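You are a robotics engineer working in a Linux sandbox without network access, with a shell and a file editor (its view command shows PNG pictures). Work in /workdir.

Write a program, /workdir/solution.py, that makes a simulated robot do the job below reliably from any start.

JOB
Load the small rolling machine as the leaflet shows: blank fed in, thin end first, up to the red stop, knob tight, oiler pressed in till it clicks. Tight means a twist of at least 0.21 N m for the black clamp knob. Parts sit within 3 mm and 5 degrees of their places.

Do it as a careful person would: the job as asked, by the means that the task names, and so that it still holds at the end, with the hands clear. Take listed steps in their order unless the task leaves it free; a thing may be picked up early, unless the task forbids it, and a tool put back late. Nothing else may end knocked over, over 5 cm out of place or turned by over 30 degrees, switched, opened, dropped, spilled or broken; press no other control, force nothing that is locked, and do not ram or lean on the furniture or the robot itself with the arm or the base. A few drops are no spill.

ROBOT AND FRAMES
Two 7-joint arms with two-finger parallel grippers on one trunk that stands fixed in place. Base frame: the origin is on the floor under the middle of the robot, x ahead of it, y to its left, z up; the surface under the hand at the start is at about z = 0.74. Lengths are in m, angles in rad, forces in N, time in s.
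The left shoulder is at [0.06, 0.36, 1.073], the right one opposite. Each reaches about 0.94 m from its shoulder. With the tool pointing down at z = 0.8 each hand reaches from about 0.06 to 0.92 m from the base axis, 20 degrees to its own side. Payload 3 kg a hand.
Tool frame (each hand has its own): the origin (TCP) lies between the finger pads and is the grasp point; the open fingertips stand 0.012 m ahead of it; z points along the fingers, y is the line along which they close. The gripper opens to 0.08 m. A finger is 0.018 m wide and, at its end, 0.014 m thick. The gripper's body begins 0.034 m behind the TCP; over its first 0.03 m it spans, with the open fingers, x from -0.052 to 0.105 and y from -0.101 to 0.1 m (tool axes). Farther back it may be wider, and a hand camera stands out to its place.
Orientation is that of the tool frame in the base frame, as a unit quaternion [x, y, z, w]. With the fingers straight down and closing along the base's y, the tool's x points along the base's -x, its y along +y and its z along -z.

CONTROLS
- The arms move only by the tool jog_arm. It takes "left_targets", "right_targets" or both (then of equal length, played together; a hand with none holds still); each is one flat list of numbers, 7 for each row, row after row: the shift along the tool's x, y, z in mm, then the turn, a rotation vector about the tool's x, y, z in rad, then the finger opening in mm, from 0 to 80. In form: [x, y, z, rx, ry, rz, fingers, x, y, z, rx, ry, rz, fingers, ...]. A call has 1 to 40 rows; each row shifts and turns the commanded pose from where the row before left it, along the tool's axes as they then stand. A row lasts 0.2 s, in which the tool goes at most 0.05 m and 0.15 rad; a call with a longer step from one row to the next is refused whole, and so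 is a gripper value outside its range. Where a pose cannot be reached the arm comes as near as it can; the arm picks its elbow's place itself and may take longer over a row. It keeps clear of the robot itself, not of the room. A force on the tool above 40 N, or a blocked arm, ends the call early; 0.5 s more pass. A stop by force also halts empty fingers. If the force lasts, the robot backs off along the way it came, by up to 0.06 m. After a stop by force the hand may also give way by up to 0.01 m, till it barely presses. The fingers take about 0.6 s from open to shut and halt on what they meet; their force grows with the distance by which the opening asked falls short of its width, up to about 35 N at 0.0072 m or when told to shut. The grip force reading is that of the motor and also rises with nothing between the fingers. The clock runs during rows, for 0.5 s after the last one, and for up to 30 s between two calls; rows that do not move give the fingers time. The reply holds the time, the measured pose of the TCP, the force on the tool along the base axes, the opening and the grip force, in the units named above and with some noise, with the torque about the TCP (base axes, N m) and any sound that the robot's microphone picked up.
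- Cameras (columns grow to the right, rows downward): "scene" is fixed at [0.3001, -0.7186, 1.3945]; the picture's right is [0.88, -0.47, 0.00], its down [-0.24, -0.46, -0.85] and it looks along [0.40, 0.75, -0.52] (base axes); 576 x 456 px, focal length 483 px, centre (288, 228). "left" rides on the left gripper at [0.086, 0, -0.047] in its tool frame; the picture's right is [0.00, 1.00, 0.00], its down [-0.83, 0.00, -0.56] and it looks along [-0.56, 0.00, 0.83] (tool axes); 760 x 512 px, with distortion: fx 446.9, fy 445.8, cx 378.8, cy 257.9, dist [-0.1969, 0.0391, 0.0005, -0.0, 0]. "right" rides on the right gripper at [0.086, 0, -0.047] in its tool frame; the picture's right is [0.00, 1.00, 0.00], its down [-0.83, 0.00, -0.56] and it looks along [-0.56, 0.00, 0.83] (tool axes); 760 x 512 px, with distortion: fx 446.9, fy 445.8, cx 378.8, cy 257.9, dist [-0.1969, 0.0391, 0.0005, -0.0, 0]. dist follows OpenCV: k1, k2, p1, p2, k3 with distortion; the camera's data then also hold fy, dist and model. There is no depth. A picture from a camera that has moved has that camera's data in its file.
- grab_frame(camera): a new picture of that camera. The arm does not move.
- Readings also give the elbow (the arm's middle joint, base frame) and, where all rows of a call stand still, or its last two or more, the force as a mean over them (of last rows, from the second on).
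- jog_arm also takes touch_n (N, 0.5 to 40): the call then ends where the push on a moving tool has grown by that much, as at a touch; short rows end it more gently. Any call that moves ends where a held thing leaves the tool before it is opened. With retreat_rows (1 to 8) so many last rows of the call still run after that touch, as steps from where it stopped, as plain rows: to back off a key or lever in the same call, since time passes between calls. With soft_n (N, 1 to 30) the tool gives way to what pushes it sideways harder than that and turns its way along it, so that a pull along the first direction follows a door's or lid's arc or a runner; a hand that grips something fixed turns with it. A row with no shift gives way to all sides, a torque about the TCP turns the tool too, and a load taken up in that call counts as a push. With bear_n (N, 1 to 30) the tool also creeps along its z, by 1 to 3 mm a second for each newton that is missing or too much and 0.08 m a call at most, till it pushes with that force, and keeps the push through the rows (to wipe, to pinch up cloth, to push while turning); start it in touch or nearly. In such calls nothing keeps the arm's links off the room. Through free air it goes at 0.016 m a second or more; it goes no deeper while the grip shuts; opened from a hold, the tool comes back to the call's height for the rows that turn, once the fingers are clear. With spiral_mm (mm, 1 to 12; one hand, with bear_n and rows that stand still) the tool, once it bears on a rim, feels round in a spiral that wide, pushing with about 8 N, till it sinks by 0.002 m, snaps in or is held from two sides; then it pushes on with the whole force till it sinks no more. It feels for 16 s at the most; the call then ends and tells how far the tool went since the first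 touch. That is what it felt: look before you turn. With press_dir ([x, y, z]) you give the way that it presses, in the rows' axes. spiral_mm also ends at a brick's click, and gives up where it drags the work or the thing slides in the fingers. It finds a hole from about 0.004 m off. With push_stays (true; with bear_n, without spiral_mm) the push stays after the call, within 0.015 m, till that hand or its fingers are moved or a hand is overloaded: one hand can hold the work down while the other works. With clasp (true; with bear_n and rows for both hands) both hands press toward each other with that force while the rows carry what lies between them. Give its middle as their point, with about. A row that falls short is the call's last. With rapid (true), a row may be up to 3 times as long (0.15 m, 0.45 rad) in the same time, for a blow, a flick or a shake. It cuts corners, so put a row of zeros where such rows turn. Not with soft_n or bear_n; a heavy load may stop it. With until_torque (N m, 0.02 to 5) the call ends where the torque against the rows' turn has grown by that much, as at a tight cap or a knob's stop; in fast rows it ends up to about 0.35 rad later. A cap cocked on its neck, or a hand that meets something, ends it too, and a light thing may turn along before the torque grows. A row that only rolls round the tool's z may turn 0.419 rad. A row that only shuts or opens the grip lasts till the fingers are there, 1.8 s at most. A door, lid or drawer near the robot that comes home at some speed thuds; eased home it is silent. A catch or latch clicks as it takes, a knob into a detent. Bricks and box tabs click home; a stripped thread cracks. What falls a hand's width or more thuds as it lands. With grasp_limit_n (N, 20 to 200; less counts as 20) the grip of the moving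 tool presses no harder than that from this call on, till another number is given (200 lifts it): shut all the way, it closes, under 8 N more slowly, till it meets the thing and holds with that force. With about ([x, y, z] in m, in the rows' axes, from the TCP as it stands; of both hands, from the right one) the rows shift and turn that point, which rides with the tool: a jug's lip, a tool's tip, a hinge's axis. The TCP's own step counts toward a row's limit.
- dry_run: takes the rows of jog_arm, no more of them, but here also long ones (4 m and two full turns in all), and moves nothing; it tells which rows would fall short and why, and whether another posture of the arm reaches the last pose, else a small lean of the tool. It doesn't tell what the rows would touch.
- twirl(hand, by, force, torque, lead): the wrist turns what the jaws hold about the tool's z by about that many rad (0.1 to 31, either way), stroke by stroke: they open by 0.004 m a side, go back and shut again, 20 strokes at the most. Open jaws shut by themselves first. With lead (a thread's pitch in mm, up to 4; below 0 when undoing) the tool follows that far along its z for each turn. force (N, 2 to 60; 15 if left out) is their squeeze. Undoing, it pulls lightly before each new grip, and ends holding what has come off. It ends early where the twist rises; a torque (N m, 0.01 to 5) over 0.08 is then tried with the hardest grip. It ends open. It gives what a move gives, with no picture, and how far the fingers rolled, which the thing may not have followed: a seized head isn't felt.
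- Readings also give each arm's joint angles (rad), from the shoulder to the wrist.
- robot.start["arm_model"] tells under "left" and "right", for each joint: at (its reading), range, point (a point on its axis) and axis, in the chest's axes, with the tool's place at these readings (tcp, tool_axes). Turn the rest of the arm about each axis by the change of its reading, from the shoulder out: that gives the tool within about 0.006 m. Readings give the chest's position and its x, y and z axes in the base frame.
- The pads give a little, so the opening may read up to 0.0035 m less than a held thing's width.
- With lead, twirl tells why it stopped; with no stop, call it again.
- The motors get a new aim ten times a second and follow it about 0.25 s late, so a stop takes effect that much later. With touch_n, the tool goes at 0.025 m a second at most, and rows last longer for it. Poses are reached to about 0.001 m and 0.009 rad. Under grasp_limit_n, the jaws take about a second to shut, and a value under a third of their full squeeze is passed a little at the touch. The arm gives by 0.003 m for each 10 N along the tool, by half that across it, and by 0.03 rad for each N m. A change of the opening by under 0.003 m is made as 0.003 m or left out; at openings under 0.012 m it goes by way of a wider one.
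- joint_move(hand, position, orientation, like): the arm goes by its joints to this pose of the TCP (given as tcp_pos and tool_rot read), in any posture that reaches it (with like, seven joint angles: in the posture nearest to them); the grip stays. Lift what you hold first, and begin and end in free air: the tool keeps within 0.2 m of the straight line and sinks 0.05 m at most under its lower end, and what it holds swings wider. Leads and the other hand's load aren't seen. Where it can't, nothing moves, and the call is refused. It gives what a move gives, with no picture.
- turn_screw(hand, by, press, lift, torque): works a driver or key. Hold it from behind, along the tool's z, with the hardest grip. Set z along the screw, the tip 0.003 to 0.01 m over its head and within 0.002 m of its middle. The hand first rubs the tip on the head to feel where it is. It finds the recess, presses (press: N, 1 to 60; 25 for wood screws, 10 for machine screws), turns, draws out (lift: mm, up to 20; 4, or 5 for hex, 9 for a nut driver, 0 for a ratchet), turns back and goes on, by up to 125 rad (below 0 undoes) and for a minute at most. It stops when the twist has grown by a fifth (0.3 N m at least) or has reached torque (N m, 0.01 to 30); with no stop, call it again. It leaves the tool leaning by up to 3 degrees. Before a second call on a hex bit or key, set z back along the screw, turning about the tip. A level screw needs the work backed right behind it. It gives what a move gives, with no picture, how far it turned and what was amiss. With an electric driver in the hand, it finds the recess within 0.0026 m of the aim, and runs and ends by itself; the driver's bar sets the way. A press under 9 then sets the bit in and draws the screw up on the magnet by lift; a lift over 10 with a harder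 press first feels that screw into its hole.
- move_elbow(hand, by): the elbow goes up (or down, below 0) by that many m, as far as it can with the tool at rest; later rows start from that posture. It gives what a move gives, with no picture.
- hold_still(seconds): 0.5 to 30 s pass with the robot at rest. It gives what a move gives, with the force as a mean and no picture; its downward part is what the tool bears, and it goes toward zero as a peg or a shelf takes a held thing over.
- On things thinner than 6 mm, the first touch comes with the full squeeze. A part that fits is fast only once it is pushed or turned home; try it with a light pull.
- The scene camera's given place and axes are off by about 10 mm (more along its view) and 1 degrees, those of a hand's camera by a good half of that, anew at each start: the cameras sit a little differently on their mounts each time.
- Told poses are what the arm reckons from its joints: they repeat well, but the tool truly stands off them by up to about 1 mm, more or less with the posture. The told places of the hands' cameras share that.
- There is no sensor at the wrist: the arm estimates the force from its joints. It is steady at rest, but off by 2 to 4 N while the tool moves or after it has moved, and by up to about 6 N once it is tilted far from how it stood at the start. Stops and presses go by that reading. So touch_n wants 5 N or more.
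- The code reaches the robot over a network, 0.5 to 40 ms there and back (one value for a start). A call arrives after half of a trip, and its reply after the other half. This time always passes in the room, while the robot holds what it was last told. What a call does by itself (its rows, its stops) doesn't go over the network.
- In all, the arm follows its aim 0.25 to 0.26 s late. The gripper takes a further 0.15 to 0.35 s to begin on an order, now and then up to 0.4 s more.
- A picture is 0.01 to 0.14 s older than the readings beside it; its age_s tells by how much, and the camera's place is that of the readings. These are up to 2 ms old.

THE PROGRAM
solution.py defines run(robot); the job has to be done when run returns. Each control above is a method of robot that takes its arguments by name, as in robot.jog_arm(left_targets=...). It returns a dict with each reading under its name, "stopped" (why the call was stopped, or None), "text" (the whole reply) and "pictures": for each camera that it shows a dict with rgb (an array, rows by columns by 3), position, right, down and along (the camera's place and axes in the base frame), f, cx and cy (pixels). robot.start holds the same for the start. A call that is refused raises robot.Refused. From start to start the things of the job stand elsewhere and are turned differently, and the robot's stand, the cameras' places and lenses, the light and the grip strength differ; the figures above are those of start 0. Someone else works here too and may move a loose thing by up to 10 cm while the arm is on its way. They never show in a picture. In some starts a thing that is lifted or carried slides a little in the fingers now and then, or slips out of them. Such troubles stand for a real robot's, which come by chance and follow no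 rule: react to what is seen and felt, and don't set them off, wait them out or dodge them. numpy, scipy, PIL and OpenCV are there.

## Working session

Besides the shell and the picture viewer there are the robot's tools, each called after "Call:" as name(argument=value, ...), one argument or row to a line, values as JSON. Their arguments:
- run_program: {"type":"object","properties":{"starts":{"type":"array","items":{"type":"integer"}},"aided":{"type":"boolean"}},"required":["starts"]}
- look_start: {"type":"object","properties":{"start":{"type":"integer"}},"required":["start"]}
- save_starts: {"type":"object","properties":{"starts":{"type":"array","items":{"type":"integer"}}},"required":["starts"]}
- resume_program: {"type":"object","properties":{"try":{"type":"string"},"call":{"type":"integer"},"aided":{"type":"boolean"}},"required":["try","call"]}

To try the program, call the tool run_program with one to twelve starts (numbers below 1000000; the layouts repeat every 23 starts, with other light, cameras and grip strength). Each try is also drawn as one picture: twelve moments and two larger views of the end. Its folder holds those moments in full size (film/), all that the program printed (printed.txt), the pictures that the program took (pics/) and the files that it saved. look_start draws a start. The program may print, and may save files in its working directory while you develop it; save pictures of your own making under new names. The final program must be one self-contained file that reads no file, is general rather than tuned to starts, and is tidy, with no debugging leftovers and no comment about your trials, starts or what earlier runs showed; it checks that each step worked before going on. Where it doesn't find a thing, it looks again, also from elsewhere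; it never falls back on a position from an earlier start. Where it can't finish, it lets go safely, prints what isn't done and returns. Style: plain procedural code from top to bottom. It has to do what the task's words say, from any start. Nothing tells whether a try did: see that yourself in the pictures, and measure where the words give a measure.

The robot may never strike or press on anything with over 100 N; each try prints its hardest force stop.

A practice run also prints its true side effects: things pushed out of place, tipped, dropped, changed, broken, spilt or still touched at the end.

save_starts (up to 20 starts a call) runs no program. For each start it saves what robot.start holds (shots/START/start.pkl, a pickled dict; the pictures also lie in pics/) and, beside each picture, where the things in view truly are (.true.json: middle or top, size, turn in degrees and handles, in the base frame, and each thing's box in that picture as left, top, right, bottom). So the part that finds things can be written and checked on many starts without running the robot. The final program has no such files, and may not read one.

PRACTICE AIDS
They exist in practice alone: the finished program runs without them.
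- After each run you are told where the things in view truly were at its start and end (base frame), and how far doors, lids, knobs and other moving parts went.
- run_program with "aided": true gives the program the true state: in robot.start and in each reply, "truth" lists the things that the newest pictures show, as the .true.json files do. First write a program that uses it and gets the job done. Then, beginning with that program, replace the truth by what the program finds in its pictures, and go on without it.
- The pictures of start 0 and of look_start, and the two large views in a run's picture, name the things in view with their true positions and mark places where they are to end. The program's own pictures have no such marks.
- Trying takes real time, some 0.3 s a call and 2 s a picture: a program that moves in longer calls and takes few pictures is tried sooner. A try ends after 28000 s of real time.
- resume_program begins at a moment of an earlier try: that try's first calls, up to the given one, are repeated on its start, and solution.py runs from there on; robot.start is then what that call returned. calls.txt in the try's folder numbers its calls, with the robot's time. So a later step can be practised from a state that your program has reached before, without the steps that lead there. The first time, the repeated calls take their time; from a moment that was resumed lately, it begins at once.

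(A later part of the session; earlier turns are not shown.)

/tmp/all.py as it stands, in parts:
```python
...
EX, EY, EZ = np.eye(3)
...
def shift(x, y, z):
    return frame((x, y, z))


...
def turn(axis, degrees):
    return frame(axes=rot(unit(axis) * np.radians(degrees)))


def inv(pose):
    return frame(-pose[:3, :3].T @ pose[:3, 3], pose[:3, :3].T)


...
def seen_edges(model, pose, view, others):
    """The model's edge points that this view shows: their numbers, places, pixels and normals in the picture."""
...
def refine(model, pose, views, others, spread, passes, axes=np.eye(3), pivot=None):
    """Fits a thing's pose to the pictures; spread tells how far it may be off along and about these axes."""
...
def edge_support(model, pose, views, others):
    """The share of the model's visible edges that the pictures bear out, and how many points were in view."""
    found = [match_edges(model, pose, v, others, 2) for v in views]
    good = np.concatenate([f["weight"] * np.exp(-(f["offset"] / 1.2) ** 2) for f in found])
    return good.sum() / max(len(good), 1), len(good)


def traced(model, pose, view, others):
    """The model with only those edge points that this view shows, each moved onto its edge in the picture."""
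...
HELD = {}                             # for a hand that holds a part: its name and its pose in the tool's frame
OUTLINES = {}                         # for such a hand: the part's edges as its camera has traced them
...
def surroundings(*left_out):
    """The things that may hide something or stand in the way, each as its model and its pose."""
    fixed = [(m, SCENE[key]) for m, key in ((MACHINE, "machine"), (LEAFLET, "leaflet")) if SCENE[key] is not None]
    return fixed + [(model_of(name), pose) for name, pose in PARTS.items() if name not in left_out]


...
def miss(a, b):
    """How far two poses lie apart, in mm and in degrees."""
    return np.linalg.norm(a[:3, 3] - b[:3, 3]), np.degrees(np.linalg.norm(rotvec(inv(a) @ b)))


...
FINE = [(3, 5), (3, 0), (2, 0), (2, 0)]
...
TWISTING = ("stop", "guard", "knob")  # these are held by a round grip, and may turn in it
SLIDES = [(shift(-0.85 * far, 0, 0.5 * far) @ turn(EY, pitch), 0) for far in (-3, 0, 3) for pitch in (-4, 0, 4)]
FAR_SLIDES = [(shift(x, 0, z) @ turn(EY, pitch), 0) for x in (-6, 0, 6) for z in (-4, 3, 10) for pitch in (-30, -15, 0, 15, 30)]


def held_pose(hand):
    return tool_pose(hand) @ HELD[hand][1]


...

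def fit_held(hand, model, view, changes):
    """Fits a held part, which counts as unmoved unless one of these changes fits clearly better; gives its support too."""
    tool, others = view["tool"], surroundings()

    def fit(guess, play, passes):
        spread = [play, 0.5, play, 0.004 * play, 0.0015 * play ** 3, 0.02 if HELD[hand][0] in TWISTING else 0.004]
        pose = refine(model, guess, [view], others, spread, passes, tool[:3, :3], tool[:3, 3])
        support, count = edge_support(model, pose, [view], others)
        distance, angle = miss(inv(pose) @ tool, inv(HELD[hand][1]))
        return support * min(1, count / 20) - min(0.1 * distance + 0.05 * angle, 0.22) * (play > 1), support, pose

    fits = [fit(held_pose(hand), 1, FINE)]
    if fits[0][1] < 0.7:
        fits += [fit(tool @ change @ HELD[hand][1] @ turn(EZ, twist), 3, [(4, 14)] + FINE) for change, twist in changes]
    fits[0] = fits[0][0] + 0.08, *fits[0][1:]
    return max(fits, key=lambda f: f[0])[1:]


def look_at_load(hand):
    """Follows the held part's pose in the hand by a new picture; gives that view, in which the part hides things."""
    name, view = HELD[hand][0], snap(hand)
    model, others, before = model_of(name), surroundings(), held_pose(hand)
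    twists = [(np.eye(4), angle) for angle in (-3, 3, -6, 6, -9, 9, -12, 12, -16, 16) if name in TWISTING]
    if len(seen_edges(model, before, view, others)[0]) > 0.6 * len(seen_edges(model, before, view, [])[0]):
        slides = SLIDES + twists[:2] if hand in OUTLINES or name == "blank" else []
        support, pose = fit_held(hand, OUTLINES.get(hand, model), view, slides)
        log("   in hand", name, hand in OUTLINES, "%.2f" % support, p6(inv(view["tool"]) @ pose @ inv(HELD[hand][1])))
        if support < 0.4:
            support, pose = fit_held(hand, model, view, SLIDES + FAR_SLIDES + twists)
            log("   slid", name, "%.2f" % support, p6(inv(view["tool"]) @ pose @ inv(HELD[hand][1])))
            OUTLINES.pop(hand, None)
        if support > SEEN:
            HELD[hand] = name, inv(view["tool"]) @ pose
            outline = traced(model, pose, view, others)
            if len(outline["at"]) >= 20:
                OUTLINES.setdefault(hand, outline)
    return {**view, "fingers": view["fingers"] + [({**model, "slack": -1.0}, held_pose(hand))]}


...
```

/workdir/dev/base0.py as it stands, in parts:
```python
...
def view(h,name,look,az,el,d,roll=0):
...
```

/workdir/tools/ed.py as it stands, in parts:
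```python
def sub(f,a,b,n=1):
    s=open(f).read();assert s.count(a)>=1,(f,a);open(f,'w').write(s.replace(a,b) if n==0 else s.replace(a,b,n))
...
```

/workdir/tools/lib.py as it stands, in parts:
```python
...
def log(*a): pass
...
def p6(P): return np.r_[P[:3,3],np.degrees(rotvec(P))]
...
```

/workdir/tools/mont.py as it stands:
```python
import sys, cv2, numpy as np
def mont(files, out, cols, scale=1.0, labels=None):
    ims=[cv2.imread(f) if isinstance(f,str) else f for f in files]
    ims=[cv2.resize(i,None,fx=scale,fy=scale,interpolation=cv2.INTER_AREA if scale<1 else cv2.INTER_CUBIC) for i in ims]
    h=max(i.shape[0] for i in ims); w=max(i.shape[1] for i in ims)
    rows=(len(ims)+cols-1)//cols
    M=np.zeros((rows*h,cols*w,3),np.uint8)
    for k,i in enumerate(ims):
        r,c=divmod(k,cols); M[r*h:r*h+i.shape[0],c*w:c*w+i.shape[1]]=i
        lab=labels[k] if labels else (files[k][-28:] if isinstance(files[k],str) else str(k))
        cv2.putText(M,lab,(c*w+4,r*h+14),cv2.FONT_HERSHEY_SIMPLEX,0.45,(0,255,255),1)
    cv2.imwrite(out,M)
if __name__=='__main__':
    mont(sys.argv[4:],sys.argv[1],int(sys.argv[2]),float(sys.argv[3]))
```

```bash
cd /workdir && cat src/60_find.py src/70_plan.py
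```

```text
# ---------------------------------------------------------------- finding the parts

VOXEL = 3.0
ROUGH = [(3, 8), (3, 4), (3, 0), (2, 0)]
PAINTED = {k: skin([MODELS[k]["solids"][i] for i in solids], 7.0) for k, (_, solids) in PAINT.items()}
BODY_MIDDLE = {"pusher": (0, 0, 34), "oiler": (0, 0, 30)}
SKINS = {k: skin(model["solids"], 5.0) for k, model in MODELS.items()}


def stance(part_kind, axis, degrees):
    """The part as it lies on a level top, with its middle over the origin."""
    pose = turn(axis, degrees)
    middle = carry(pose, MODELS[part_kind]["middle"])
    return shift(-middle[0], -middle[1], -carry(pose, MODELS[part_kind]["corners"])[:, 2].min()) @ pose


def middle_of(name, pose=None):
    return carry(PARTS[name] if pose is None else pose, model_of(name)["middle"])


def blind_spots(view, colour):
    """The pixels in which the machine or the leaflet may pass for a part of that colour."""
    if "fixed" not in view:
        view["fixed"] = outline_mask(view, surroundings(*PARTS), 2)
    return view["fixed"] & (colour in ("black", "grey"))


def colour_share(views, colour, points, blinds):
    votes = [colour_votes(view, colour, points, blind) for view, blind in zip(views, blinds)]
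    return np.sum([v[0] for v in votes], 0) / (np.sum([v[1] for v in votes], 0) + 0.3)


def in_sight(view, points, others):
    """Which of these points none of the other things hides."""
    seen = np.ones(len(points), bool)
    for model, pose in others:
        seen[seen] = ~hidden_by(model, pose, points[seen], camera(view)[:3, 3])
    return seen


def colour_match(part_kind, pose, views, others):
    """How much of the part's unhidden outline its colour fills, less what spills over it: 0 to 1."""
    colour, painted = PAINT[part_kind]
    solids = [MODELS[part_kind]["solids"][i] for i in painted]
    filled, total = 0, 1
    for view in views:
        outlines = [project(view, carry(pose, part["corners"]))[0].round().astype(np.int32) for part in solids
                    if carry(inv(camera(view)) @ pose, part["corners"])[:, 2].min() > 10]
        if not outlines:
            continue
        low = (np.vstack(outlines).min(0) - 14).clip(0)
        crop = np.s_[low[1]:max(np.vstack(outlines)[:, 1].max() + 14, 0), low[0]:max(np.vstack(outlines)[:, 0].max() + 14, 0)]
        shown, free = colours(view)[colour][crop], view["free"][crop]
        if shown.size:
            inside = np.zeros(shown.shape, np.uint8)
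            for outline in outlines:
                cv2.fillConvexPoly(inside, cv2.convexHull(outline - low.astype(np.int32)), 1)
            around = (widened(inside, 12) > widened(inside, 2)) & ~blind_spots(view, colour)[crop]
            area = (free & (inside > 0)).sum() * in_sight(view, carry(pose, PAINTED[part_kind][::2]), others).mean()
            filled += min((shown & free & (inside > 0)).sum(), area)
            total += area + (shown & free & around).sum()
    return filled / total


def judge(part_kind, pose, views, others):
    """A fit with its merit (0 to 1) and its weight of evidence, by the part's edges and its colour."""
    support, count = edge_support(MODELS[part_kind], pose, views, others)
    sunk = carry(pose, MODELS[part_kind]["corners"])[:, 2].min() < SCENE["bench"] - 4
    match = 0.0 if sunk else colour_match(part_kind, pose, views, others)
    usual = abs(angle_between(pose[:3, 2], EZ) - STANCES[part_kind][0][1]) < 20
    return {"pose": pose, "merit": support * min(1.0, match / 0.5) * min(1.0, count / 40),
            "evidence": (support - 0.2) * count * match * (1.0 if usual else 0.85)}


def fit_lying(part_kind, pose, views, others, leaning=False):
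    """Fits a part that lies still. Unless it may lean, its height and tilt are kept; on the bare bench the blank is flat."""
    if part_kind == "blank" and height_at(height_map(others), carry(pose, SKINS["blank"])).max() < SCENE["bench"] + 1:
        flat = upright(pose, EZ, unit(pose[:3, 2] * (1, 1, 0)))
        pose, leaning = frame((*pose[:2, 3], SCENE["bench"] + 7), flat[:3, :3]), False
    tilt = (6.0 if leaning else 0.05) / MODELS[part_kind]["radius"]
    spread = [6, 6, 4 if leaning else 0.4, tilt, tilt, 0.2]
    return judge(part_kind, refine(MODELS[part_kind], pose, views, others, spread, ROUGH), views, others)


def best_fit(part_kind, guesses, views, others):
    """The best of the fits from these guesses; a leaning one counts only where it is clearly better."""
    views = [v for v in views if project(v, carry(guesses[0], SKINS[part_kind]))[1].any()]
    if not views:
        return {"pose": guesses[0], "merit": 0.0, "evidence": 0.0}
    level = max((fit_lying(part_kind, guess, views, others) for guess in guesses), key=lambda fit: fit["evidence"])
    leaning = fit_lying(part_kind, level["pose"], views, others, True)
    better = leaning["merit"] > level["merit"] + (0.06 if len(views) > 1 else 0.15)
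    differs = max(angle_between(leaning["pose"][2, :3], level["pose"][2, :3]), abs(leaning["pose"][2, 3] - level["pose"][2, 3])) > 3
    return leaning if better and differs else level


def look_alikes(part_kind, pose):
    """The pose, and those that are easily taken for it: turned about the vertical, or end for end."""
    centre = frame(carry(pose, BODY_MIDDLE.get(part_kind, MODELS[part_kind]["middle"])))
    angles = (0, 30, 60) if part_kind == "stop" else (0, 20, 40) if part_kind == "knob" else (0, 180)
    return [centre @ turn(EZ, angle) @ inv(centre) @ pose for angle in angles]


def guesses_at(part_kind, spot, views, blinds, ground):
    """The poses near this spot that lay most of the part within its colour, for each way it can lie."""
    half = int((MODELS[part_kind]["radius"] + 24) / VOXEL)
    corner = np.array([*(spot - half * VOXEL), SCENE["bench"]])
    size = np.array([2 * half + 1, 2 * half + 1, int((2 * MODELS[part_kind]["radius"] + 30) / VOXEL)]).clip(max=(99, 99, 54))
    share = colour_share(views, PAINT[part_kind][0], np.moveaxis(np.indices(size), 0, -1) * VOXEL + corner, blinds)
    share = ndimage.gaussian_filter(share, 0.7)
    span = 45 if part_kind == "stop" else 18
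    offsets = np.mgrid[-span:span + 1:3, -span:span + 1:3, :1].reshape(3, -1).T + (*spot, SCENE["bench"])
    guesses = []
    for number, lie in enumerate(STANCES[part_kind]):
        period = 360 // SECTORS[part_kind] if lie[1] % 180 == 0 else 360
        tries = []
        for yaw in range(0, period, 4 if part_kind == "guard" else 10):
            pose = turn(EZ, yaw) @ stance(part_kind, *lie)
            lowest = carry(pose, SKINS[part_kind])
            lowest = lowest[lowest[:, 2] < 12][::3] + offsets[:, None]
            places = offsets + np.outer((height_at(ground, lowest) - lowest[..., 2]).max(1).clip(0), EZ)
            cells = np.round((carry(pose, PAINTED[part_kind][::2]) + places[:, None] - corner) / VOXEL).astype(int).clip(0, size - 1)
            gain = share[cells[..., 0], cells[..., 1], cells[..., 2]].mean(1)
            tries.append((gain.max(), shift(*places[gain.argmax()]) @ pose))
        gains = np.array([t[0] for t in tries])
        peaks = [t for t, top in zip(tries, ndimage.maximum_filter1d(gains, 5, mode="wrap")) if t[0] >= top]
        guesses += sorted(peaks, key=lambda t: -t[0])[:2] + ([] if number or part_kind == "guard" else tries[::2])
    best = max(gain for gain, _ in guesses)
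    return [pose for gain, pose in guesses if gain > max(0.75 * best, 0.15)]


def over_bench(points):
    cells = np.round((points[..., :2] - PLAN[0, 0]) / CELL).astype(int).clip(0, np.array(PLAN.shape[:2]) - 1)
    return SCENE["top"][cells[..., 0], cells[..., 1]]


def colour_hull(part_kind, views, others, corner, size, step):
    """On a grid of points, the share of the pictures that show the part's colour, of those that can see the point."""
    colour = PAINT[part_kind][0]
    points = np.moveaxis(np.indices(size), 0, -1) * step + corner
    votes = [colour_votes(view, colour, points, blind_spots(view, colour)) for view in views]
    highest = height_at(widened(height_map(others), 20), points) + 2 * MODELS[part_kind]["radius"]
    some = (np.sum([shown for shown, _ in votes], 0) >= 2) & over_bench(points) & (points[..., 2] < highest)
    able = np.array([counts[some] & in_sight(view, points[some], others) for view, (_, counts) in zip(views, votes)])
    agree = (able & np.array([shown[some] for shown, _ in votes])).sum(0)
    share = np.zeros(size, np.float32)
    share[some] = np.where(agree >= 2, agree / (able.sum(0) + 0.2), 0)
    return share


def lumps(share, count):
    """The grid cells of the largest lumps in a colour hull."""
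    labels = ndimage.label(ndimage.binary_dilation(share > 0.75, iterations=2))[0] * (share > 0.75)
    sizes = np.bincount(labels.ravel())[1:]
    return [np.argwhere(labels == 1 + k) for k in np.argsort(-sizes)[:count] if sizes[k] > max(5, 0.15 * sizes.max())]


def tumbled_guesses(part_kind, views, share, corner, cells):
    """Poses of any tilt in which a part lies within a lump of its colour and spans it in each picture."""
    painted = PAINTED[part_kind][::len(PAINTED[part_kind]) // 120 + 1]
    lump, centre = cells * VOXEL + corner, painted.mean(0)
    compass = ring(np.zeros(3), EZ, 1.0, 12)[:, :2].T
    spans = [(project(view, lump)[0] @ compass).max(0) for view in views]
    random = np.random.default_rng(0)

    def fill(axes, places):
        points = (painted - centre) @ axes.transpose(0, 2, 1) + places[:, None]
        within = ndimage.map_coordinates(share, np.moveaxis((points - corner) / VOXEL, -1, 0), order=1).mean(1)
        short = [(span - (project(view, points)[0] @ compass).max(1)).clip(0).mean(1) for view, span in zip(views, spans)]
        return within - np.mean(short, 0) / 15

    axes, places = Rotation.random(400, random).as_matrix(), np.tile(lump.mean(0), (400, 1))
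    score = fill(axes, places)
    for size in np.geomspace(10, 1, 70):
        new_axes = Rotation.from_rotvec(random.normal(0, size / MODELS[part_kind]["radius"], places.shape)).as_matrix() @ axes
        new_places = places + random.normal(0, size / 2, places.shape)
        new_score = fill(new_axes, new_places)
        better = new_score > score
        axes[better], places[better], score[better] = new_axes[better], new_places[better], new_score[better]
        kept = np.argsort(-score)[:int(len(score) * 0.985)]
        axes, places, score = axes[kept], places[kept], score[kept]
    guesses = []
    for pose in (frame(place, turned_axes) @ frame(-centre) for place, turned_axes in zip(places, axes)):
        if all(max(apart(part_kind, pose, other)) > 10 for other in guesses):
            guesses.append(pose)
    return guesses[:24]


def search_tumbled(part_kind, views, others, near):
    """Fits of a part that may have fallen near this spot and come to rest in any way."""
    corner = np.array([*(near[:2] - 70 * VOXEL), SCENE["bench"]])
    share = colour_hull(part_kind, views, others, corner, (141, 141, 56), VOXEL)
    smooth, found = ndimage.gaussian_filter(share, 0.6), []
    for cells in lumps(share, 2):
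        fits = [fit_lying(part_kind, guess, views, others, True) for guess in tumbled_guesses(part_kind, views, smooth, corner, cells)]
        fits = [fit_lying(part_kind, fit["pose"], views, others, True) for fit in sorted(fits, key=lambda f: -f["evidence"])[:8]]
        found.append(max(fits, key=lambda fit: fit["evidence"]))
    return found


def blank_guesses(views):
    """The blank shows as a long bright strip with nothing bright beside it, at whatever height it lies."""
    found = []
    for z in (7, 26, RAIL_Z + 7, AXIS_Z):
        grey = plan_view(views, "grey", SCENE["bench"] + z)
        strip = [(grey, (-150, 150, -4, 4), 1.0), (grey, (-150, 150, 12, 20), -0.6), (grey, (-150, 150, -20, -12), -0.6)]
        pose = best_overlay(strip, range(0, 180, 4), SCENE["bench"] + z)[1]
        yaw = np.degrees(np.arctan2(pose[1, 0], pose[0, 0]))
        found.append(best_overlay(strip, yaw + np.arange(-3, 4), SCENE["bench"] + z))
    return [pose @ turn(EZ, flip) @ turn(EZ, 90) @ turn(EX, 90) @ shift(0, 0, along)
            for _, pose in sorted(found, key=lambda f: -f[0])[:3] for flip in (0, 180) for along in (-10, 0, 10)]


def peaks_of(plan):
    """The spots where a plan view is strongest, one for each peak."""
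    tops, count = ndimage.label((plan >= ndimage.maximum_filter(plan, 11)) & (plan > max(0.2, 0.45 * plan.max())))
    cells = ndimage.maximum_position(plan, tops, range(1, count + 1)) if count else []
    return [PLAN[cell] for cell in sorted(cells, key=lambda cell: -plan[cell])[:7]]


def search(part_kind, views, others, near=None):
    """Where the pictures show a part of this kind: a list of fits, the best first."""
    colour = PAINT[part_kind][0]
    if part_kind == "blank":
        groups = [blank_guesses(views)]
    else:
        blinds = [blind_spots(view, colour) for view in views]
        ground = cv2.erode(SCENE["ground"], np.ones((7, 7)))
        heights = (118, 28) if part_kind == "guard" else (14, 38) if part_kind in ("rest", "pusher", "stop") else (15,)
        floor = height_at(ground, PLAN).clip(max=SCENE["bench"] + (0 if part_kind == "guard" else PLATE_Z))
        plan = ndimage.gaussian_filter(np.max([plan_view(views, colour, floor + z, blinds) for z in heights], 0), 2.0)
        plan *= ndimage.binary_dilation(SCENE["top"], iterations=6)
        if near is not None:
            plan[np.linalg.norm(PLAN - near[:2], axis=-1) > 160] = 0
        groups = [guesses_at(part_kind, spot, views, blinds, ground) for spot in peaks_of(plan)]
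    found = [best_fit(part_kind, guesses, views, others) for guesses in groups if guesses]
    found = [best_fit(part_kind, look_alikes(part_kind, fit["pose"]), views, others) for fit in found if fit["merit"] > 0.1]
    if near is not None:
        found += [{**fit, "evidence": 0.9 * fit["evidence"]} for fit in search_tumbled(part_kind, views, others, near)]
    for model, pose in others:
        found = [f for f in found if (depth_in(model, carry(inv(pose) @ f["pose"], PAINTED[part_kind])) > -2).mean() < 0.3]
    return sorted(found, key=lambda fit: -fit["evidence"])


def find_leaflet(views):
    """The leaflet by the edge where the bench's colour gives way to paper, then by its outline."""
    others = [(MACHINE, SCENE["machine"])]
    blinds = [outline_mask(view, others, 2) for view in views]
    bench = plan_view(views, "bench", SCENE["bench"], blinds)
    paper = plan_view(views, "grey", SCENE["bench"], blinds)
    paper[(PLAN[..., 0] < SCENE["machine"][0, 3] + 40)] = 0
    _, pose = best_overlay([(bench, (-24, -4, -210, 210), 1.0), (bench, (4, 60, -210, 210), -1.0), (paper, (4, 60, -210, 210), 0.5),
                            (bench, (0, 40, 215, 245), 0.3), (bench, (0, 40, -245, -215), 0.3)], range(-30, 31, 3), SCENE["bench"])
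    return refine(LEAFLET, pose, views, others, [10, 20, 0.1, 1e-3, 1e-3, 0.05], [(3, 20), (3, 10), (3, 4), (2, 0)])


def find_top(views):
    """Where the bench's top is, short of its edges."""
    patches, count = ndimage.label(ndimage.binary_opening(plan_view(views, "bench", SCENE["bench"]) > 0.45, iterations=2))
    sizes = np.bincount(patches.ravel())[1:]
    cells = np.argwhere(np.isin(patches, 1 + np.nonzero(sizes > 0.2 * sizes.max())[0]))
    top = cv2.fillConvexPoly(np.zeros(PLAN.shape[:2], np.uint8), cv2.convexHull(cells[:, ::-1].astype(np.int32)), 1)
    return ndimage.binary_erosion(top, iterations=4)

# ---------------------------------------------------------------- choosing a grasp

MOST_LEAN = 66.0
EXTRA_MOVE = 8.0                      # the cost of each further move by way of the bench
SPREADS = (8, 14, 24)                 # by how much the jaws may be opened beyond a part's width


def grasp_set(part_kind, pinches):
    """Grasps as tool poses in the part's frame, from (point, line of closing, width, cost, how far back the TCP may lie)."""
    poses, widths, costs = [], [], []
    for point, closing, span, cost, depths in pinches:
        hand = np.vstack([HAND_SKIN[HAND_SKIN[:, 2] > -110], finger_points(span + 5)])[::2]
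        for pitch, flip, depth in product(range(0, 360, 10), (0, 180), depths):
            pose = upright(frame(point), EY, closing) @ turn(EY, pitch) @ turn(EZ, flip) @ shift(0, 0, -depth)
            if depth_in(MODELS[part_kind], carry(pose, hand)).max() < -1.5:
                poses.append(pose), widths.append(span), costs.append(cost + 0.1 * depth)
    return {"poses": np.array(poses), "widths": np.array(widths), "costs": np.array(costs)}


def heading(degrees):
    return turn(EZ, degrees)[:3, 0]


GRASPS = {part_kind: grasp_set(part_kind, pinches) for part_kind, pinches in {
    "rest": [((0, 0, 36), EY, 24, 0.0, (0,)), ((0, 0, 46), EX, 40, 0.1, (0, 6)), ((0, 0, 30), EX, 40, 0.6, (0,)),
             ((12, 0, 51), EY, 24, 1.0, (0, 4, 7)), ((0, 0, 12), EX, 40, 1.0, (3, 7)), ((0, 0, 12), EY, 24, 1.0, (0,))],
    "stop": [((0, 0, 100.5), heading(yaw), 26, 0.0, (0, 7)) for yaw in range(0, 90, 15)]
            + [((0, 0, z), EX, 19.6, 1.0, (4, 8)) for z in (14, 44, 72)],
    "bush": [((0, 0, -6), EY, 34, 0.0, (0, 4, 10)), ((0, 0, -10.5), EY, 34, 0.6, (0, 5)), ((0, 0, 17), EY, 26, 0.5, (0, 6)),
             ((0, 0, 7), EZ, 38, 1.0, (0, 4, 8))],
    "blank": [((0, 0, z), EY, 14, abs((z + 5) / 21) ** 3, (3, 6, 8)) for z in (-54, -42, -30, -15, 3, 21, 32, 44, 56)],
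    "pusher": [((0, 0, 56), EX, 50, 0.0, (0, 5)), ((12, 0, 56), EY, 36, 0.3, (0, 5)), ((0, 0, 36), EX, 50, 1.0, (0,)),
               ((0, 0, 12), EX, 50, 1.0, (0,)), ((12, 0, 30), EY, 36, 1.0, (0,)), ((0, 0, 12), EY, 36, 1.0, (0,))],
    "knob": [((0, 0, 17), heading(yaw), 33, 0.0, (0, 3, 6)) for yaw in (0, 15, 30, 45)]
            + [((0, 0, 12), heading(yaw), 33, 1.5, (7,)) for yaw in (0, 30)] + [((0, 0, 12), EZ, 24, 1.5, (3, 7))],
    "oiler": [((0, 0, 30), EY, 24, 0.0, (0, 3, 6, 8)), ((0, 0, 23), EY, 24, 1.5, (3, 6)), ((0, 0, 37), EY, 24, 1.0, (3, 6)),
              ((0, 0, 23), EZ, 46, 1.0, (2, 6))],
    "guard": [((0, 0, 119), heading(yaw), 24, 0.0, (0,)) for yaw in range(0, 180, 15)],
}.items()}
DRAGS = grasp_set("blank", [((0, 0, z), EY, 14, 0.0, (3, 7, 10)) for z in range(-138, 121, 16)])    # too far out to lift it by


def twins(part_kind, pose):
    """All poses in which the part looks just as it does in this one."""
    if SECTORS[part_kind] == 36 and abs(pose[2, 2]) < 0.9:
        across = unit(np.cross(EZ, pose[:3, 2]))
        pose = frame(pose[:3, 3], np.c_[across, np.cross(pose[:3, 2], across), pose[:3, 2]])
    return np.array([pose @ turn(EZ, 360 * k / SECTORS[part_kind]) for k in range(SECTORS[part_kind])])


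def ease(hand, tools):
    """The cost of each tool pose by its lean and by the arm's limits, there and lifted from there."""
    lean = np.degrees(np.arccos((-tools[:, 2, 2]).clip(-1, 1)))
    lifted = tools.copy()
    lifted[:, 2, 3] = np.maximum(tools[:, 2, 3] + 60, SCENE["bench"] + 230)
    cost = np.maximum(strain(hand, tools), strain(hand, lifted)) + (lean / 35) ** 2 + 6 * tools[:, 2, 1] ** 2
    return np.where(lean < MOST_LEAN, cost, np.inf)


def above_bench(tools):
    lowest = (tools[..., 2, :3] @ HAND["corners"].T).min(-1) - 3
    return np.minimum(lowest, (tools[..., 2, :3] @ FINGER["corners"].T).min(-1) - 1) + tools[..., 2, 3] > SCENE["bench"]


def room_for(hand, tools, widths, obstacles):
    """The cost of each tool pose by how near it comes to things, and the opening that keeps it clearest."""
    def fingers(spread):
        return carry_all(tools[able], finger_points(0) + (widths[able] + spread).clip(max=80)[:, None, None] * sides)

    body, sides = gap_of(obstacles, body_points(hand, tools), 0.7), np.sign(finger_points(2)[:, 1:2]) * EY / 2
    able = body >= 3
    shut = fingers(1)
    able[able] = (shut[..., 2] > height_at(SCENE["ground"], shut)).all(1)
    gaps = np.zeros((len(SPREADS), len(tools)))
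    gaps[:, able] = [gap_of(obstacles, fingers(spread), 0).clip(max=8) for spread in SPREADS]
    with np.errstate(divide="ignore"):
        return 12 / body + 5 / gaps.max(0), (widths + np.array(SPREADS)[gaps.argmax(0)]).clip(max=80)


def hand_fits(hand, tool, opening):
    """Whether the hand can stand at this pose with its jaws so far open."""
    points = np.vstack([body_points(hand, tool[None])[0], carry(tool, finger_points(opening))])
    return np.isfinite(strain(hand, tool[None])[0]) and (points[:, 2] > height_at(height_map(surroundings()), points)).all()


def out_of_sight(tools, point, heights):
    """For each tool pose, whether something stands between its camera and this point."""
    eyes = carry_all(tools, CAMERA_IN_TOOL[None, :3, 3])
    sight = eyes + (point - eyes) * np.linspace(0, 0.85, 16)[:, None]
    return (height_at(heights, sight) > sight[..., 2]).any(1)


def options(name, poses, obstacles, sweeps=(), watched=None, grasps=None):
    """For each hand and grasp of a part at any of these poses: the least cost, with its tool pose and opening.

    Sweeps are further poses of the hand, each as a change in the base frame, one in the tool's, and the obstacles there;
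    watched is a point that the camera should see, with the heights of what may hide it."""
    grasps = grasps or GRASPS[kind(name)]
    tools = np.vstack([twins(kind(name), pose) for pose in poses])[:, None] @ grasps["poses"]
    choices = {}
    for hand in JAWS:
        cost = np.where(above_bench(tools), ease(hand, tools.reshape(-1, 4, 4)).reshape(tools.shape[:2]), np.inf)
        if watched is not None:
            cost += 2 * out_of_sight(tools.reshape(-1, 4, 4), *watched).reshape(cost.shape)
        cost[cost > np.sort(cost, 0)[:max(10, len(tools) // 3)][-1]] = np.inf
        opening = np.zeros(cost.shape)
        twin, grasp = np.nonzero(np.isfinite(cost))
        for first in range(0, len(twin), 100):
            some = twin[first:first + 100], grasp[first:first + 100]
            tight, opening[some] = room_for(hand, tools[some], grasps["widths"][some[1]], obstacles)
            for change, own_change, beside in sweeps:
                there = change @ tools[some] @ own_change
                tight = np.maximum(tight, room_for(hand, there, grasps["widths"][some[1]], beside)[0] + 0.3 * ease(hand, there))
            cost[some] += tight
        best = cost.argmin(0), np.arange(cost.shape[1])
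        choices[hand] = {**grasps, "cost": cost[best] + grasps["costs"] / 2, "tool": tools[best], "opening": opening[best], "back": 0}
    return choices


def options_at(name, pose):
    return options(name, [pose], obstacle_map(surroundings(name) + [(model_of(name), pose)]))


def least(choices):
    return min(choice["cost"].min() for choice in choices.values())


def start_options(name, left_out=()):
    """The grasps of a part from above; failing those, the ones reached along the fingers, or else a little askew."""
    pose, middle, same = PARTS[name], middle_of(name), np.eye(4)
    with_part = obstacle_map(surroundings(name, *left_out) + [(model_of(name), pose)])
    choices = options(name, [pose], with_part)
    if np.isfinite(least(choices)):
        return choices
    without = obstacle_map(surroundings(name, *left_out))
    choices = options(name, [pose], without, [(same, shift(0, 0, -15), without), (same, shift(0, 0, -32), with_part)])
    if np.isfinite(least(choices)) or name in ("blank", "guard"):
        return {hand: {**choice, "cost": choice["cost"] + 3, "back": 32} for hand, choice in choices.items()}
    if abs(pose[2, 2]) < 0.35:
        pose = upright(frame(middle, pose[:3, :3]), EZ, unit(pose[:3, 2] * (1, 1, 0))) @ frame(-model_of(name)["middle"])
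    choices = options(name, spun(pose, middle, (-18, -9, 0, 9, 18)), with_part)
    return {hand: {**choice, "cost": choice["cost"] + 4} for hand, choice in choices.items()}


def best_move(name, starts, ends):
    """The hand and the grasp that serve best at both ends of a move."""
    costs = {hand: starts[hand]["cost"] + ends[hand]["cost"] for hand in JAWS}
    hand = min(costs, key=lambda h: costs[h].min())
    k = costs[hand].argmin()
    in_hand = inv(starts[hand]["poses"][k])
    start = starts[hand]["tool"][k] @ in_hand
    return {"name": name, "hand": hand, "cost": costs[hand][k], "in_hand": in_hand, "width": starts[hand]["widths"][k],
            "start": start, "opening": starts[hand]["opening"][k], "back": starts[hand]["back"],
            "askew": apart(name, PARTS[name], start)[1] > 4,
            "end": ends[hand]["tool"][k] @ in_hand, "release": ends[hand]["opening"][k]}


def free_spots(name, near, count):
    """Places on the bench, well apart, each with a cost by its room and how far it is from the edges, the robot and near."""
    heights = height_map(surroundings(name))
    taken = (height_at(heights, PLAN) > SCENE["bench"] + 1) | ~SCENE["top"]
    for other in set(PARTS) - {name}:
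        taken |= np.linalg.norm(PLAN - middle_of(other)[:2], axis=-1) < 15
    taken |= (np.abs(PLAN - carry(SCENE["machine"], (0, -200, 0))[:2]) < (60, 200)).all(-1)    # the lane of the feed
    room = ndimage.distance_transform_edt(~taken) * CELL
    needed = {"blank": 16, "guard": 55}.get(name, 35)
    away = np.min([np.linalg.norm(PLAN - SHOULDER[hand][:2], axis=-1) for hand in JAWS], 0)
    inland = ndimage.distance_transform_edt(SCENE["top"]) * CELL
    cost = ((90 - room).clip(0) + 0.6 * (130 - inland).clip(0) + 0.15 * (away - 620).clip(0)
            + 0.08 * np.linalg.norm(PLAN - near[:2], axis=-1)) / 25
    cost, spots = np.where(room > needed, cost - cost[room > needed].min(initial=99), np.inf), []
    while len(spots) < count and np.isfinite(cost.min()):
        spots.append((PLAN[np.unravel_index(cost.argmin(), cost.shape)], cost.min()))
        cost[np.linalg.norm(PLAN - spots[-1][0], axis=-1) < 90] = np.inf
    return spots


def set_down_poses(name, near, spared=()):
    """Poses in which the part could be put down on the bench, clear of all and well clear of the spared, and their costs."""
    heights = widened(height_map(surroundings(name)), 12) + widened(height_map([(model_of(n), PARTS[n]) for n in spared]), 55)
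    poses, costs = [], []
    for spot, cost in free_spots(name, near, 9 if name in ("blank", "guard") else 6):
        for lie in PUT_DOWN[kind(name)]:
            for yaw in range(0, 360 // SECTORS[kind(name)] if lie[1] % 180 == 0 else 360, 30):
                pose = shift(*spot, SCENE["bench"]) @ turn(EZ, yaw) @ stance(kind(name), *lie)
                points = carry(pose, SKINS[kind(name)])
                if height_at(heights, points).max() < SCENE["bench"] + 1 and over_bench(points).all():
                    poses.append(pose), costs.append(cost)
    return poses, np.array(costs)


def rough_costs(name, pose):
    """For each hand and grasp, the least cost of a part at this pose on an empty bench."""
    poses = twins(kind(name), pose)
    tools = poses[::3 if len(poses) > 6 else 1, None] @ GRASPS[kind(name)]["poses"]
    costs = np.full((2, *tools.shape[:2]), np.inf)
    able = above_bench(tools) & (tools[..., 2, 2] < 0)
    costs[:, able] = [ease(hand, tools[able]) for hand in JAWS]
    return costs.min(1) + GRASPS[kind(name)]["costs"] / 2


def cheapest_chain(first, between, last, spot_costs):
    """The cheapest way from start to goal over one to three set-down poses, given each one's costs by hand and grasp."""
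    onward = [last]
    for _ in range(3):
        to_goal = spot_costs + (between + onward[-1]).min(1)
        onward.append(np.minimum(last, EXTRA_MOVE + (between + to_goal[:, None]).min(0)))
    chain, here, total = [], first, None
    for after in onward[2::-1]:
        costs = (between + here).min(1) + spot_costs + (between + after).min(1)
        if chain and (here + last).min() <= EXTRA_MOVE + costs.min():
            break
        total = costs.min() if total is None else total
        chain.append(costs.argmin())
        here = between[chain[-1]]
    return total, chain


def by_way_of_bench(name, starts, ends, spared):
    """The best first move to a place on the bench from where the goal can be reached, in one more move or several."""
    def both(choices):
        return np.concatenate([choices[hand]["cost"] for hand in JAWS])

    poses, spot_costs = set_down_poses(name, middle_of(name), spared)
    between, checked = np.array([rough_costs(name, pose).ravel() + 2.2 for pose in poses]), {}
    while poses and len(checked) < 60:
        total, chain = cheapest_chain(both(starts), between, both(ends), spot_costs)
        unchecked = [k for k in chain if k not in checked]
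        if np.isinf(total):
            break
        if not unchecked:
            log("   chain", len(chain), len(checked))
            return {**best_move(name, starts, checked[chain[0]]), "cost": total}
        checked[unchecked[0]] = options_at(name, poses[unchecked[0]])
        between[unchecked[0]] = both(checked[unchecked[0]])
    return {"cost": np.inf}
```

```bash
cd /workdir && cat tools/ed.py && cp -r src /tmp/src_bak10 && python - <<'EOF'
exec(open('tools/ed.py').read())
sub(A,'''SLIDES = [(shift(-0.85 * far, 0, 0.5 * far) @ turn(EY, pitch), 0) for far in (-3, 0, 3) for pitch in (-4, 0, 4)]
FAR_SLIDES = [(shift(x, 0, z) @ turn(EY, pitch), 0) for x in (-6, 0, 6) for z in (-4, 3, 10) for pitch in (-30, -15, 0, 15, 30)]
''','''SLIDES = [shift(-0.85 * far, 0, 0.5 * far) @ turn(EY, pitch) for far in (-3, 0, 3) for pitch in (-4, 0, 4)]
FAR_SLIDES = [shift(x, 0, z) @ turn(EY, pitch) for x in (-6, 0, 6) for z in (-4, 3, 10) for pitch in (-30, -15, 0, 15, 30)]
''')
sub(A,'''def fit_held(hand, model, view, changes):
    """Fits a held part, which counts as unmoved unless one of these changes fits clearly better; gives its support too."""
    tool, others = view["tool"], surroundings()

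    def fit(guess, play, passes):
        spread = [play, 0.5, play, 0.004 * play, 0.0015 * play ** 3, 0.02 if HELD[hand][0] in TWISTING else 0.004]
        pose = refine(model, guess, [view], others, spread, passes, tool[:3, :3], tool[:3, 3])
        support, count = edge_support(model, pose, [view], others)
        distance, angle = miss(inv(pose) @ tool, inv(HELD[hand][1]))
        return support * min(1, count / 20) - min(0.1 * distance + 0.05 * angle, 0.22) * (play > 1), support, pose

    fits = [fit(held_pose(hand), 1, FINE)]
    if fits[0][1] < 0.7:
        fits += [fit(tool @ change @ HELD[hand][1] @ turn(EZ, twist), 3, [(4, 14)] + FINE) for change, twist in changes]
    fits[0] = fits[0][0] + 0.08, *fits[0][1:]
    return max(fits, key=lambda f: f[0])[1:]
''','''def fit_held(hand, model, view, slides, twists):
    """Fits a held part, which counts as unmoved unless a slide or a twist fits clearly better; gives its support too."""
    (name, in_hand), tool, others = HELD[hand], view["tool"], surroundings()

    def fit(slide, twist, play, passes):
        spread = [play, 0.5, play, 0.004 * play, 0.0015 * play ** 3, 0.02 if name in TWISTING else 0.004]
        twisted = in_hand @ turn(EZ, twist)
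        pose = refine(model, tool @ slide @ twisted, [view], others, spread, passes, tool[:3, :3], tool[:3, 3])
        support, count = edge_support(model, pose, [view], others)
        distance, angle = miss(inv(pose) @ tool, inv(twisted))
        doubt = min(0.1 * distance + 0.05 * angle, 0.1 if name == "blank" else 0.22) * (play > 1)
        return support * min(1, count / 20) - doubt, support, pose

    fits = [fit(np.eye(4), 0, 1, FINE)]
    if fits[0][1] < 0.7:
        fits += [fit(slide, 0, 3, [(4, 14)] + FINE) for slide in slides]
    if fits[0][1] < 0.85 and name in TWISTING:
        fits += [fit(np.eye(4), side * twist, 1, FINE) for twist in twists for side in (-1, 1)]
    fits[0] = fits[0][0] + 0.08, *fits[0][1:]
    return max(fits, key=lambda f: f[0])[1:]
''')
sub(A,'''    twists = [(np.eye(4), angle) for angle in (-3, 3, -6, 6, -9, 9, -12, 12, -16, 16) if name in TWISTING]
    if len(seen_edges(model, before, view, others)[0]) > 0.6 * len(seen_edges(model, before, view, [])[0]):
        slides = SLIDES + twists[:2] if hand in OUTLINES or name == "blank" else []
        support, pose = fit_held(hand, OUTLINES.get(hand, model), view, slides)
        log("   in hand", name, hand in OUTLINES, "%.2f" % support, p6(inv(view["tool"]) @ pose @ inv(HELD[hand][1])))
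        if support < 0.4:
            support, pose = fit_held(hand, model, view, SLIDES + FAR_SLIDES + twists)
''','''    keen = {**view, "slopes": view["slopes"] * (6.0 if name == "guard" else 1.0)}    # its clear panes show faintly
    if len(seen_edges(model, before, view, others)[0]) > 0.6 * len(seen_edges(model, before, view, [])[0]):
        changes = (SLIDES, (1.5, 3, 4.5, 6)) if hand in OUTLINES or name == "blank" else ((), ())
        support, pose = fit_held(hand, OUTLINES.get(hand, model), keen, *changes)
        log("   in hand", name, hand in OUTLINES, "%.2f" % support, p6(inv(view["tool"]) @ pose @ inv(HELD[hand][1])))
        if support < 0.4:
            support, pose = fit_held(hand, model, keen, SLIDES + FAR_SLIDES, np.arange(2, 17, 2))
''')
sub(A,'''            outline = traced(model, pose, view, others)''','''            outline = traced(model, pose, keen, others)''')
EOF
cat tools/lib.py | head -60; time python tools/test_hand.py 058_start87 058_start88 049_start73
```

```text
def sub(f,a,b,n=1):
    s=open(f).read();assert s.count(a)>=1,(f,a);open(f,'w').write(s.replace(a,b) if n==0 else s.replace(a,b,n))
G='src/10_geom.py';M='src/20_models.py';V='src/30_see.py';R='src/40_room.py';O='src/50_move.py';F='src/60_find.py';P='src/70_plan.py';A='src/80_act.py';S='src/85_steps.py';J='src/90_job.py'
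import sys,pickle,glob,json,time,os
def log(*a): pass
exec(compile(''.join(open(f).read() for f in sorted(glob.glob('/workdir/src/*.py'))),'/tmp/all.py','exec'))
open('/tmp/all.py','w').write(''.join(open(f).read() for f in sorted(glob.glob('/workdir/src/*.py'))))
sys.path.insert(0,'/workdir/tools')
from mont import mont
np.set_printoptions(suppress=True,precision=2,linewidth=190)
def truth(s):
    T={}
    for c in ['scene','left','right']:
        for t in json.load(open(f'/workdir/shots/{s%23}/pics/000_{c}.true.json'))['things']: T[(t['name'],tuple(t['centre']))]=t
    return list(T.values())
def start_views(s):
    d=pickle.load(open(f'/workdir/shots/{s}/start.pkl','rb'))
    return [make_view(h,d['pictures'][h],frame(np.array(d[h+'_tcp_pos'])*1000,Rotation.from_quat(d[h+'_tool_rot']).as_matrix()),80) for h in('left','right')]
def overlay(v,things,z=1,box=None):
    im=cv2.resize(v['rgb'].clip(0,255).astype(np.uint8)[:,:,::-1],None,fx=z,fy=z,interpolation=cv2.INTER_CUBIC)
    for k,(m,p) in enumerate(things):
        _,_,px,n=seen_edges(m,p,v,things[:k]+things[k+1:])
        for a in px: cv2.circle(im,tuple(np.round(((a+0.5)*z-0.5)*16).astype(int)),10,(255,0,255),-1,cv2.LINE_AA,4)
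    if box is not None: im=im[max(0,box[1]*z):box[3]*z,max(0,box[0]*z):box[2]*z]
    return im
def classim(v):
    c=colours(v);im=np.zeros(v['rgb'].shape,np.uint8);im[:]=(255,0,255)
    for k,col in dict(bench=(120,170,190),grey=(200,200,200),black=(0,0,0),gold=(0,220,255),red=(0,0,255),green=(0,200,0),blue=(255,0,0)).items(): im[c[k]]=col
    im[~v['free']]//=2
    return im
def load_view(f,state=False):
    d=pickle.load(open(f,'rb'));p=dict(d['picture']);p['rgb']=cv2.imdecode(p['rgb'],1)
    if state:
        for k in ('MOUNT','SCENE','PARTS','HELD','BENCH_TINT'): globals()[k].clear();globals()[k].update(d[k])
        TOLD.update(d.get('TOLD',{}));SCENE['ground']=height_map(surroundings(*PARTS))
    return make_view(d['hand'],p,d['tool'],d['opening'])
SHOULDER.update(left=np.array([60,360,1073.]),right=np.array([60,-360,1073.]))
class Fake:
    "kinematic stand-in for offline path tests"
    class Refused(Exception): pass
    def __init__(s,n):
        s.start=pickle.load(open(f'/workdir/shots/{n}/start.pkl','rb'));s.r=dict(s.start);s.rows=0;s.log=[]
    def jog_arm(s,**k):
        for h in('left','right'):
            if h+'_targets' not in k: continue
            P=frame(np.array(s.r[h+'_tcp_pos'])*1000,Rotation.from_quat(s.r[h+'_tool_rot']).as_matrix())
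            for r in np.reshape(k[h+'_targets'],(-1,7)):
                assert np.linalg.norm(r[:3])<=50 and np.linalg.norm(r[3:6])<=0.15,r
                P=nudged(P,r[:6]);s.rows+=1;a=posture(h,P[None]);s.log.append((a['reach'][0],abs(a['roll'][0]),a['bend'][0]))
            s.r[h+'_tcp_pos']=P[:3,3]/1000;s.r[h+'_tool_rot']=Rotation.from_matrix(P[:3,:3]).as_quat();s.r[h+'_grip_width']=r[6]/1000
        return dict(s.r)
    def grab_frame(s,camera): return s.start
MXY={0:(785,150),1:(835,0),2:(785,200),3:(785,-200),4:(835,150),5:(785,200),6:(785,0),7:(785,100),8:(785,150),9:(835,150),10:(785,150),11:(785,100),12:(785,150),13:(835,150),14:(785,50),15:(785,50),16:(835,0),17:(785,50),18:(835,100),19:(785,100),20:(835,0),21:(835,50),22:(785,100)}
SURV={int(d.split('start')[1]):d for d in sorted(glob.glob('/workdir/runs/00[789]_start*')+glob.glob('/workdir/runs/010_start*'))}
def reset():
    for h in MOUNT: MOUNT[h]=np.eye(4)
    TOLD.clear();BENCH_TINT.clear();PARTS.clear();HELD.clear();SCENE.update(bench=740.,machine=None,leaflet=None)
def load_survey(s):
    reset();vs=[load_view(f'{SURV[s]}/v{i:03d}.pkl') for i in range(12)]
    return vs
def p6(P): return np.r_[P[:3,3],np.degrees(rotvec(P))]
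KIND={'green vee rest':'rest','red depth stop':'stop','bronze guide bush':'bush','short steel blank':'blank','blue pusher block':'pusher','clear die guard':'guard','black clamp knob':'knob','brass drip oiler':'oiler'}
def true_pose(t):
058_start87 front rest 0.86 0.81 #36 0.68[ 1.5  0.1  0.1 -0.   0.   0. ] 0.68 0.82 TOTAL [ 1.6  0.   0.   0.   0.  -0. ]
058_start87 guard 0.78 0.94 #452 0.92[ 0.4 -0.1 -0.2  2.7  0.2  3.6] #502 0.92[ 0.   0.2  0.2  1.5 -0.   1.2] 0.86 0.85 TOTAL [ 0.8 -0.  -0.3  4.2  0.1  4.9]
058_start87 guard 0.76 0.86 0.81 0.84 #542 0.80[ 0.1  0.   0.9 -1.4 -0.1 -4.3] 0.83 0.76 TOTAL [ 0.  -0.1  0.6 -1.8  0.  -5. ]
058_start88 bush 0.64 0.76 #139 0.75[-0.1 -0.1  0.1  0.2 -4.7 -0.1] TOTAL [ 0.3 -0.  -0.6  0.2 -4.7 -0. ]
058_start88 guard 0.69 0.82 #415 0.71[ 0.1 -0.9  0.5  1.9 -0.2  3.2] 0.67 #427 0.67[ 0.2  0.9 -0.3  0.2  0.2  0.8] 0.64 0.65 TOTAL [ 0.5 -0.1  0.1  2.4  0.2  4.5]
049_start73 pusher #192 0.83[ 0.9 -0.1  0.1 -0.1  0.  -0. ] 0.92 0.91 0.80 TOTAL [ 0.7 -0.1  0.4 -0.  -0.  -0. ]
049_start73 guard #395 0.73[ 1.2 -0.1  0.7 -0.2  0.1 -0.1] 0.84 0.85 TOTAL [ 1.3 -0.   0.7 -0.2  0.1 -0.1]
049_start73 guard 0.82 0.85 #422 0.78[-0.1 -0.   0.2 -1.3 -0.2  3.8] 0.80 0.81 0.81 0.79 TOTAL [ 0.3  0.1 -0.6 -1.4 -0.3  3.9]
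real	0m41.050s
user	0m37.364s
sys	0m0.961s
```

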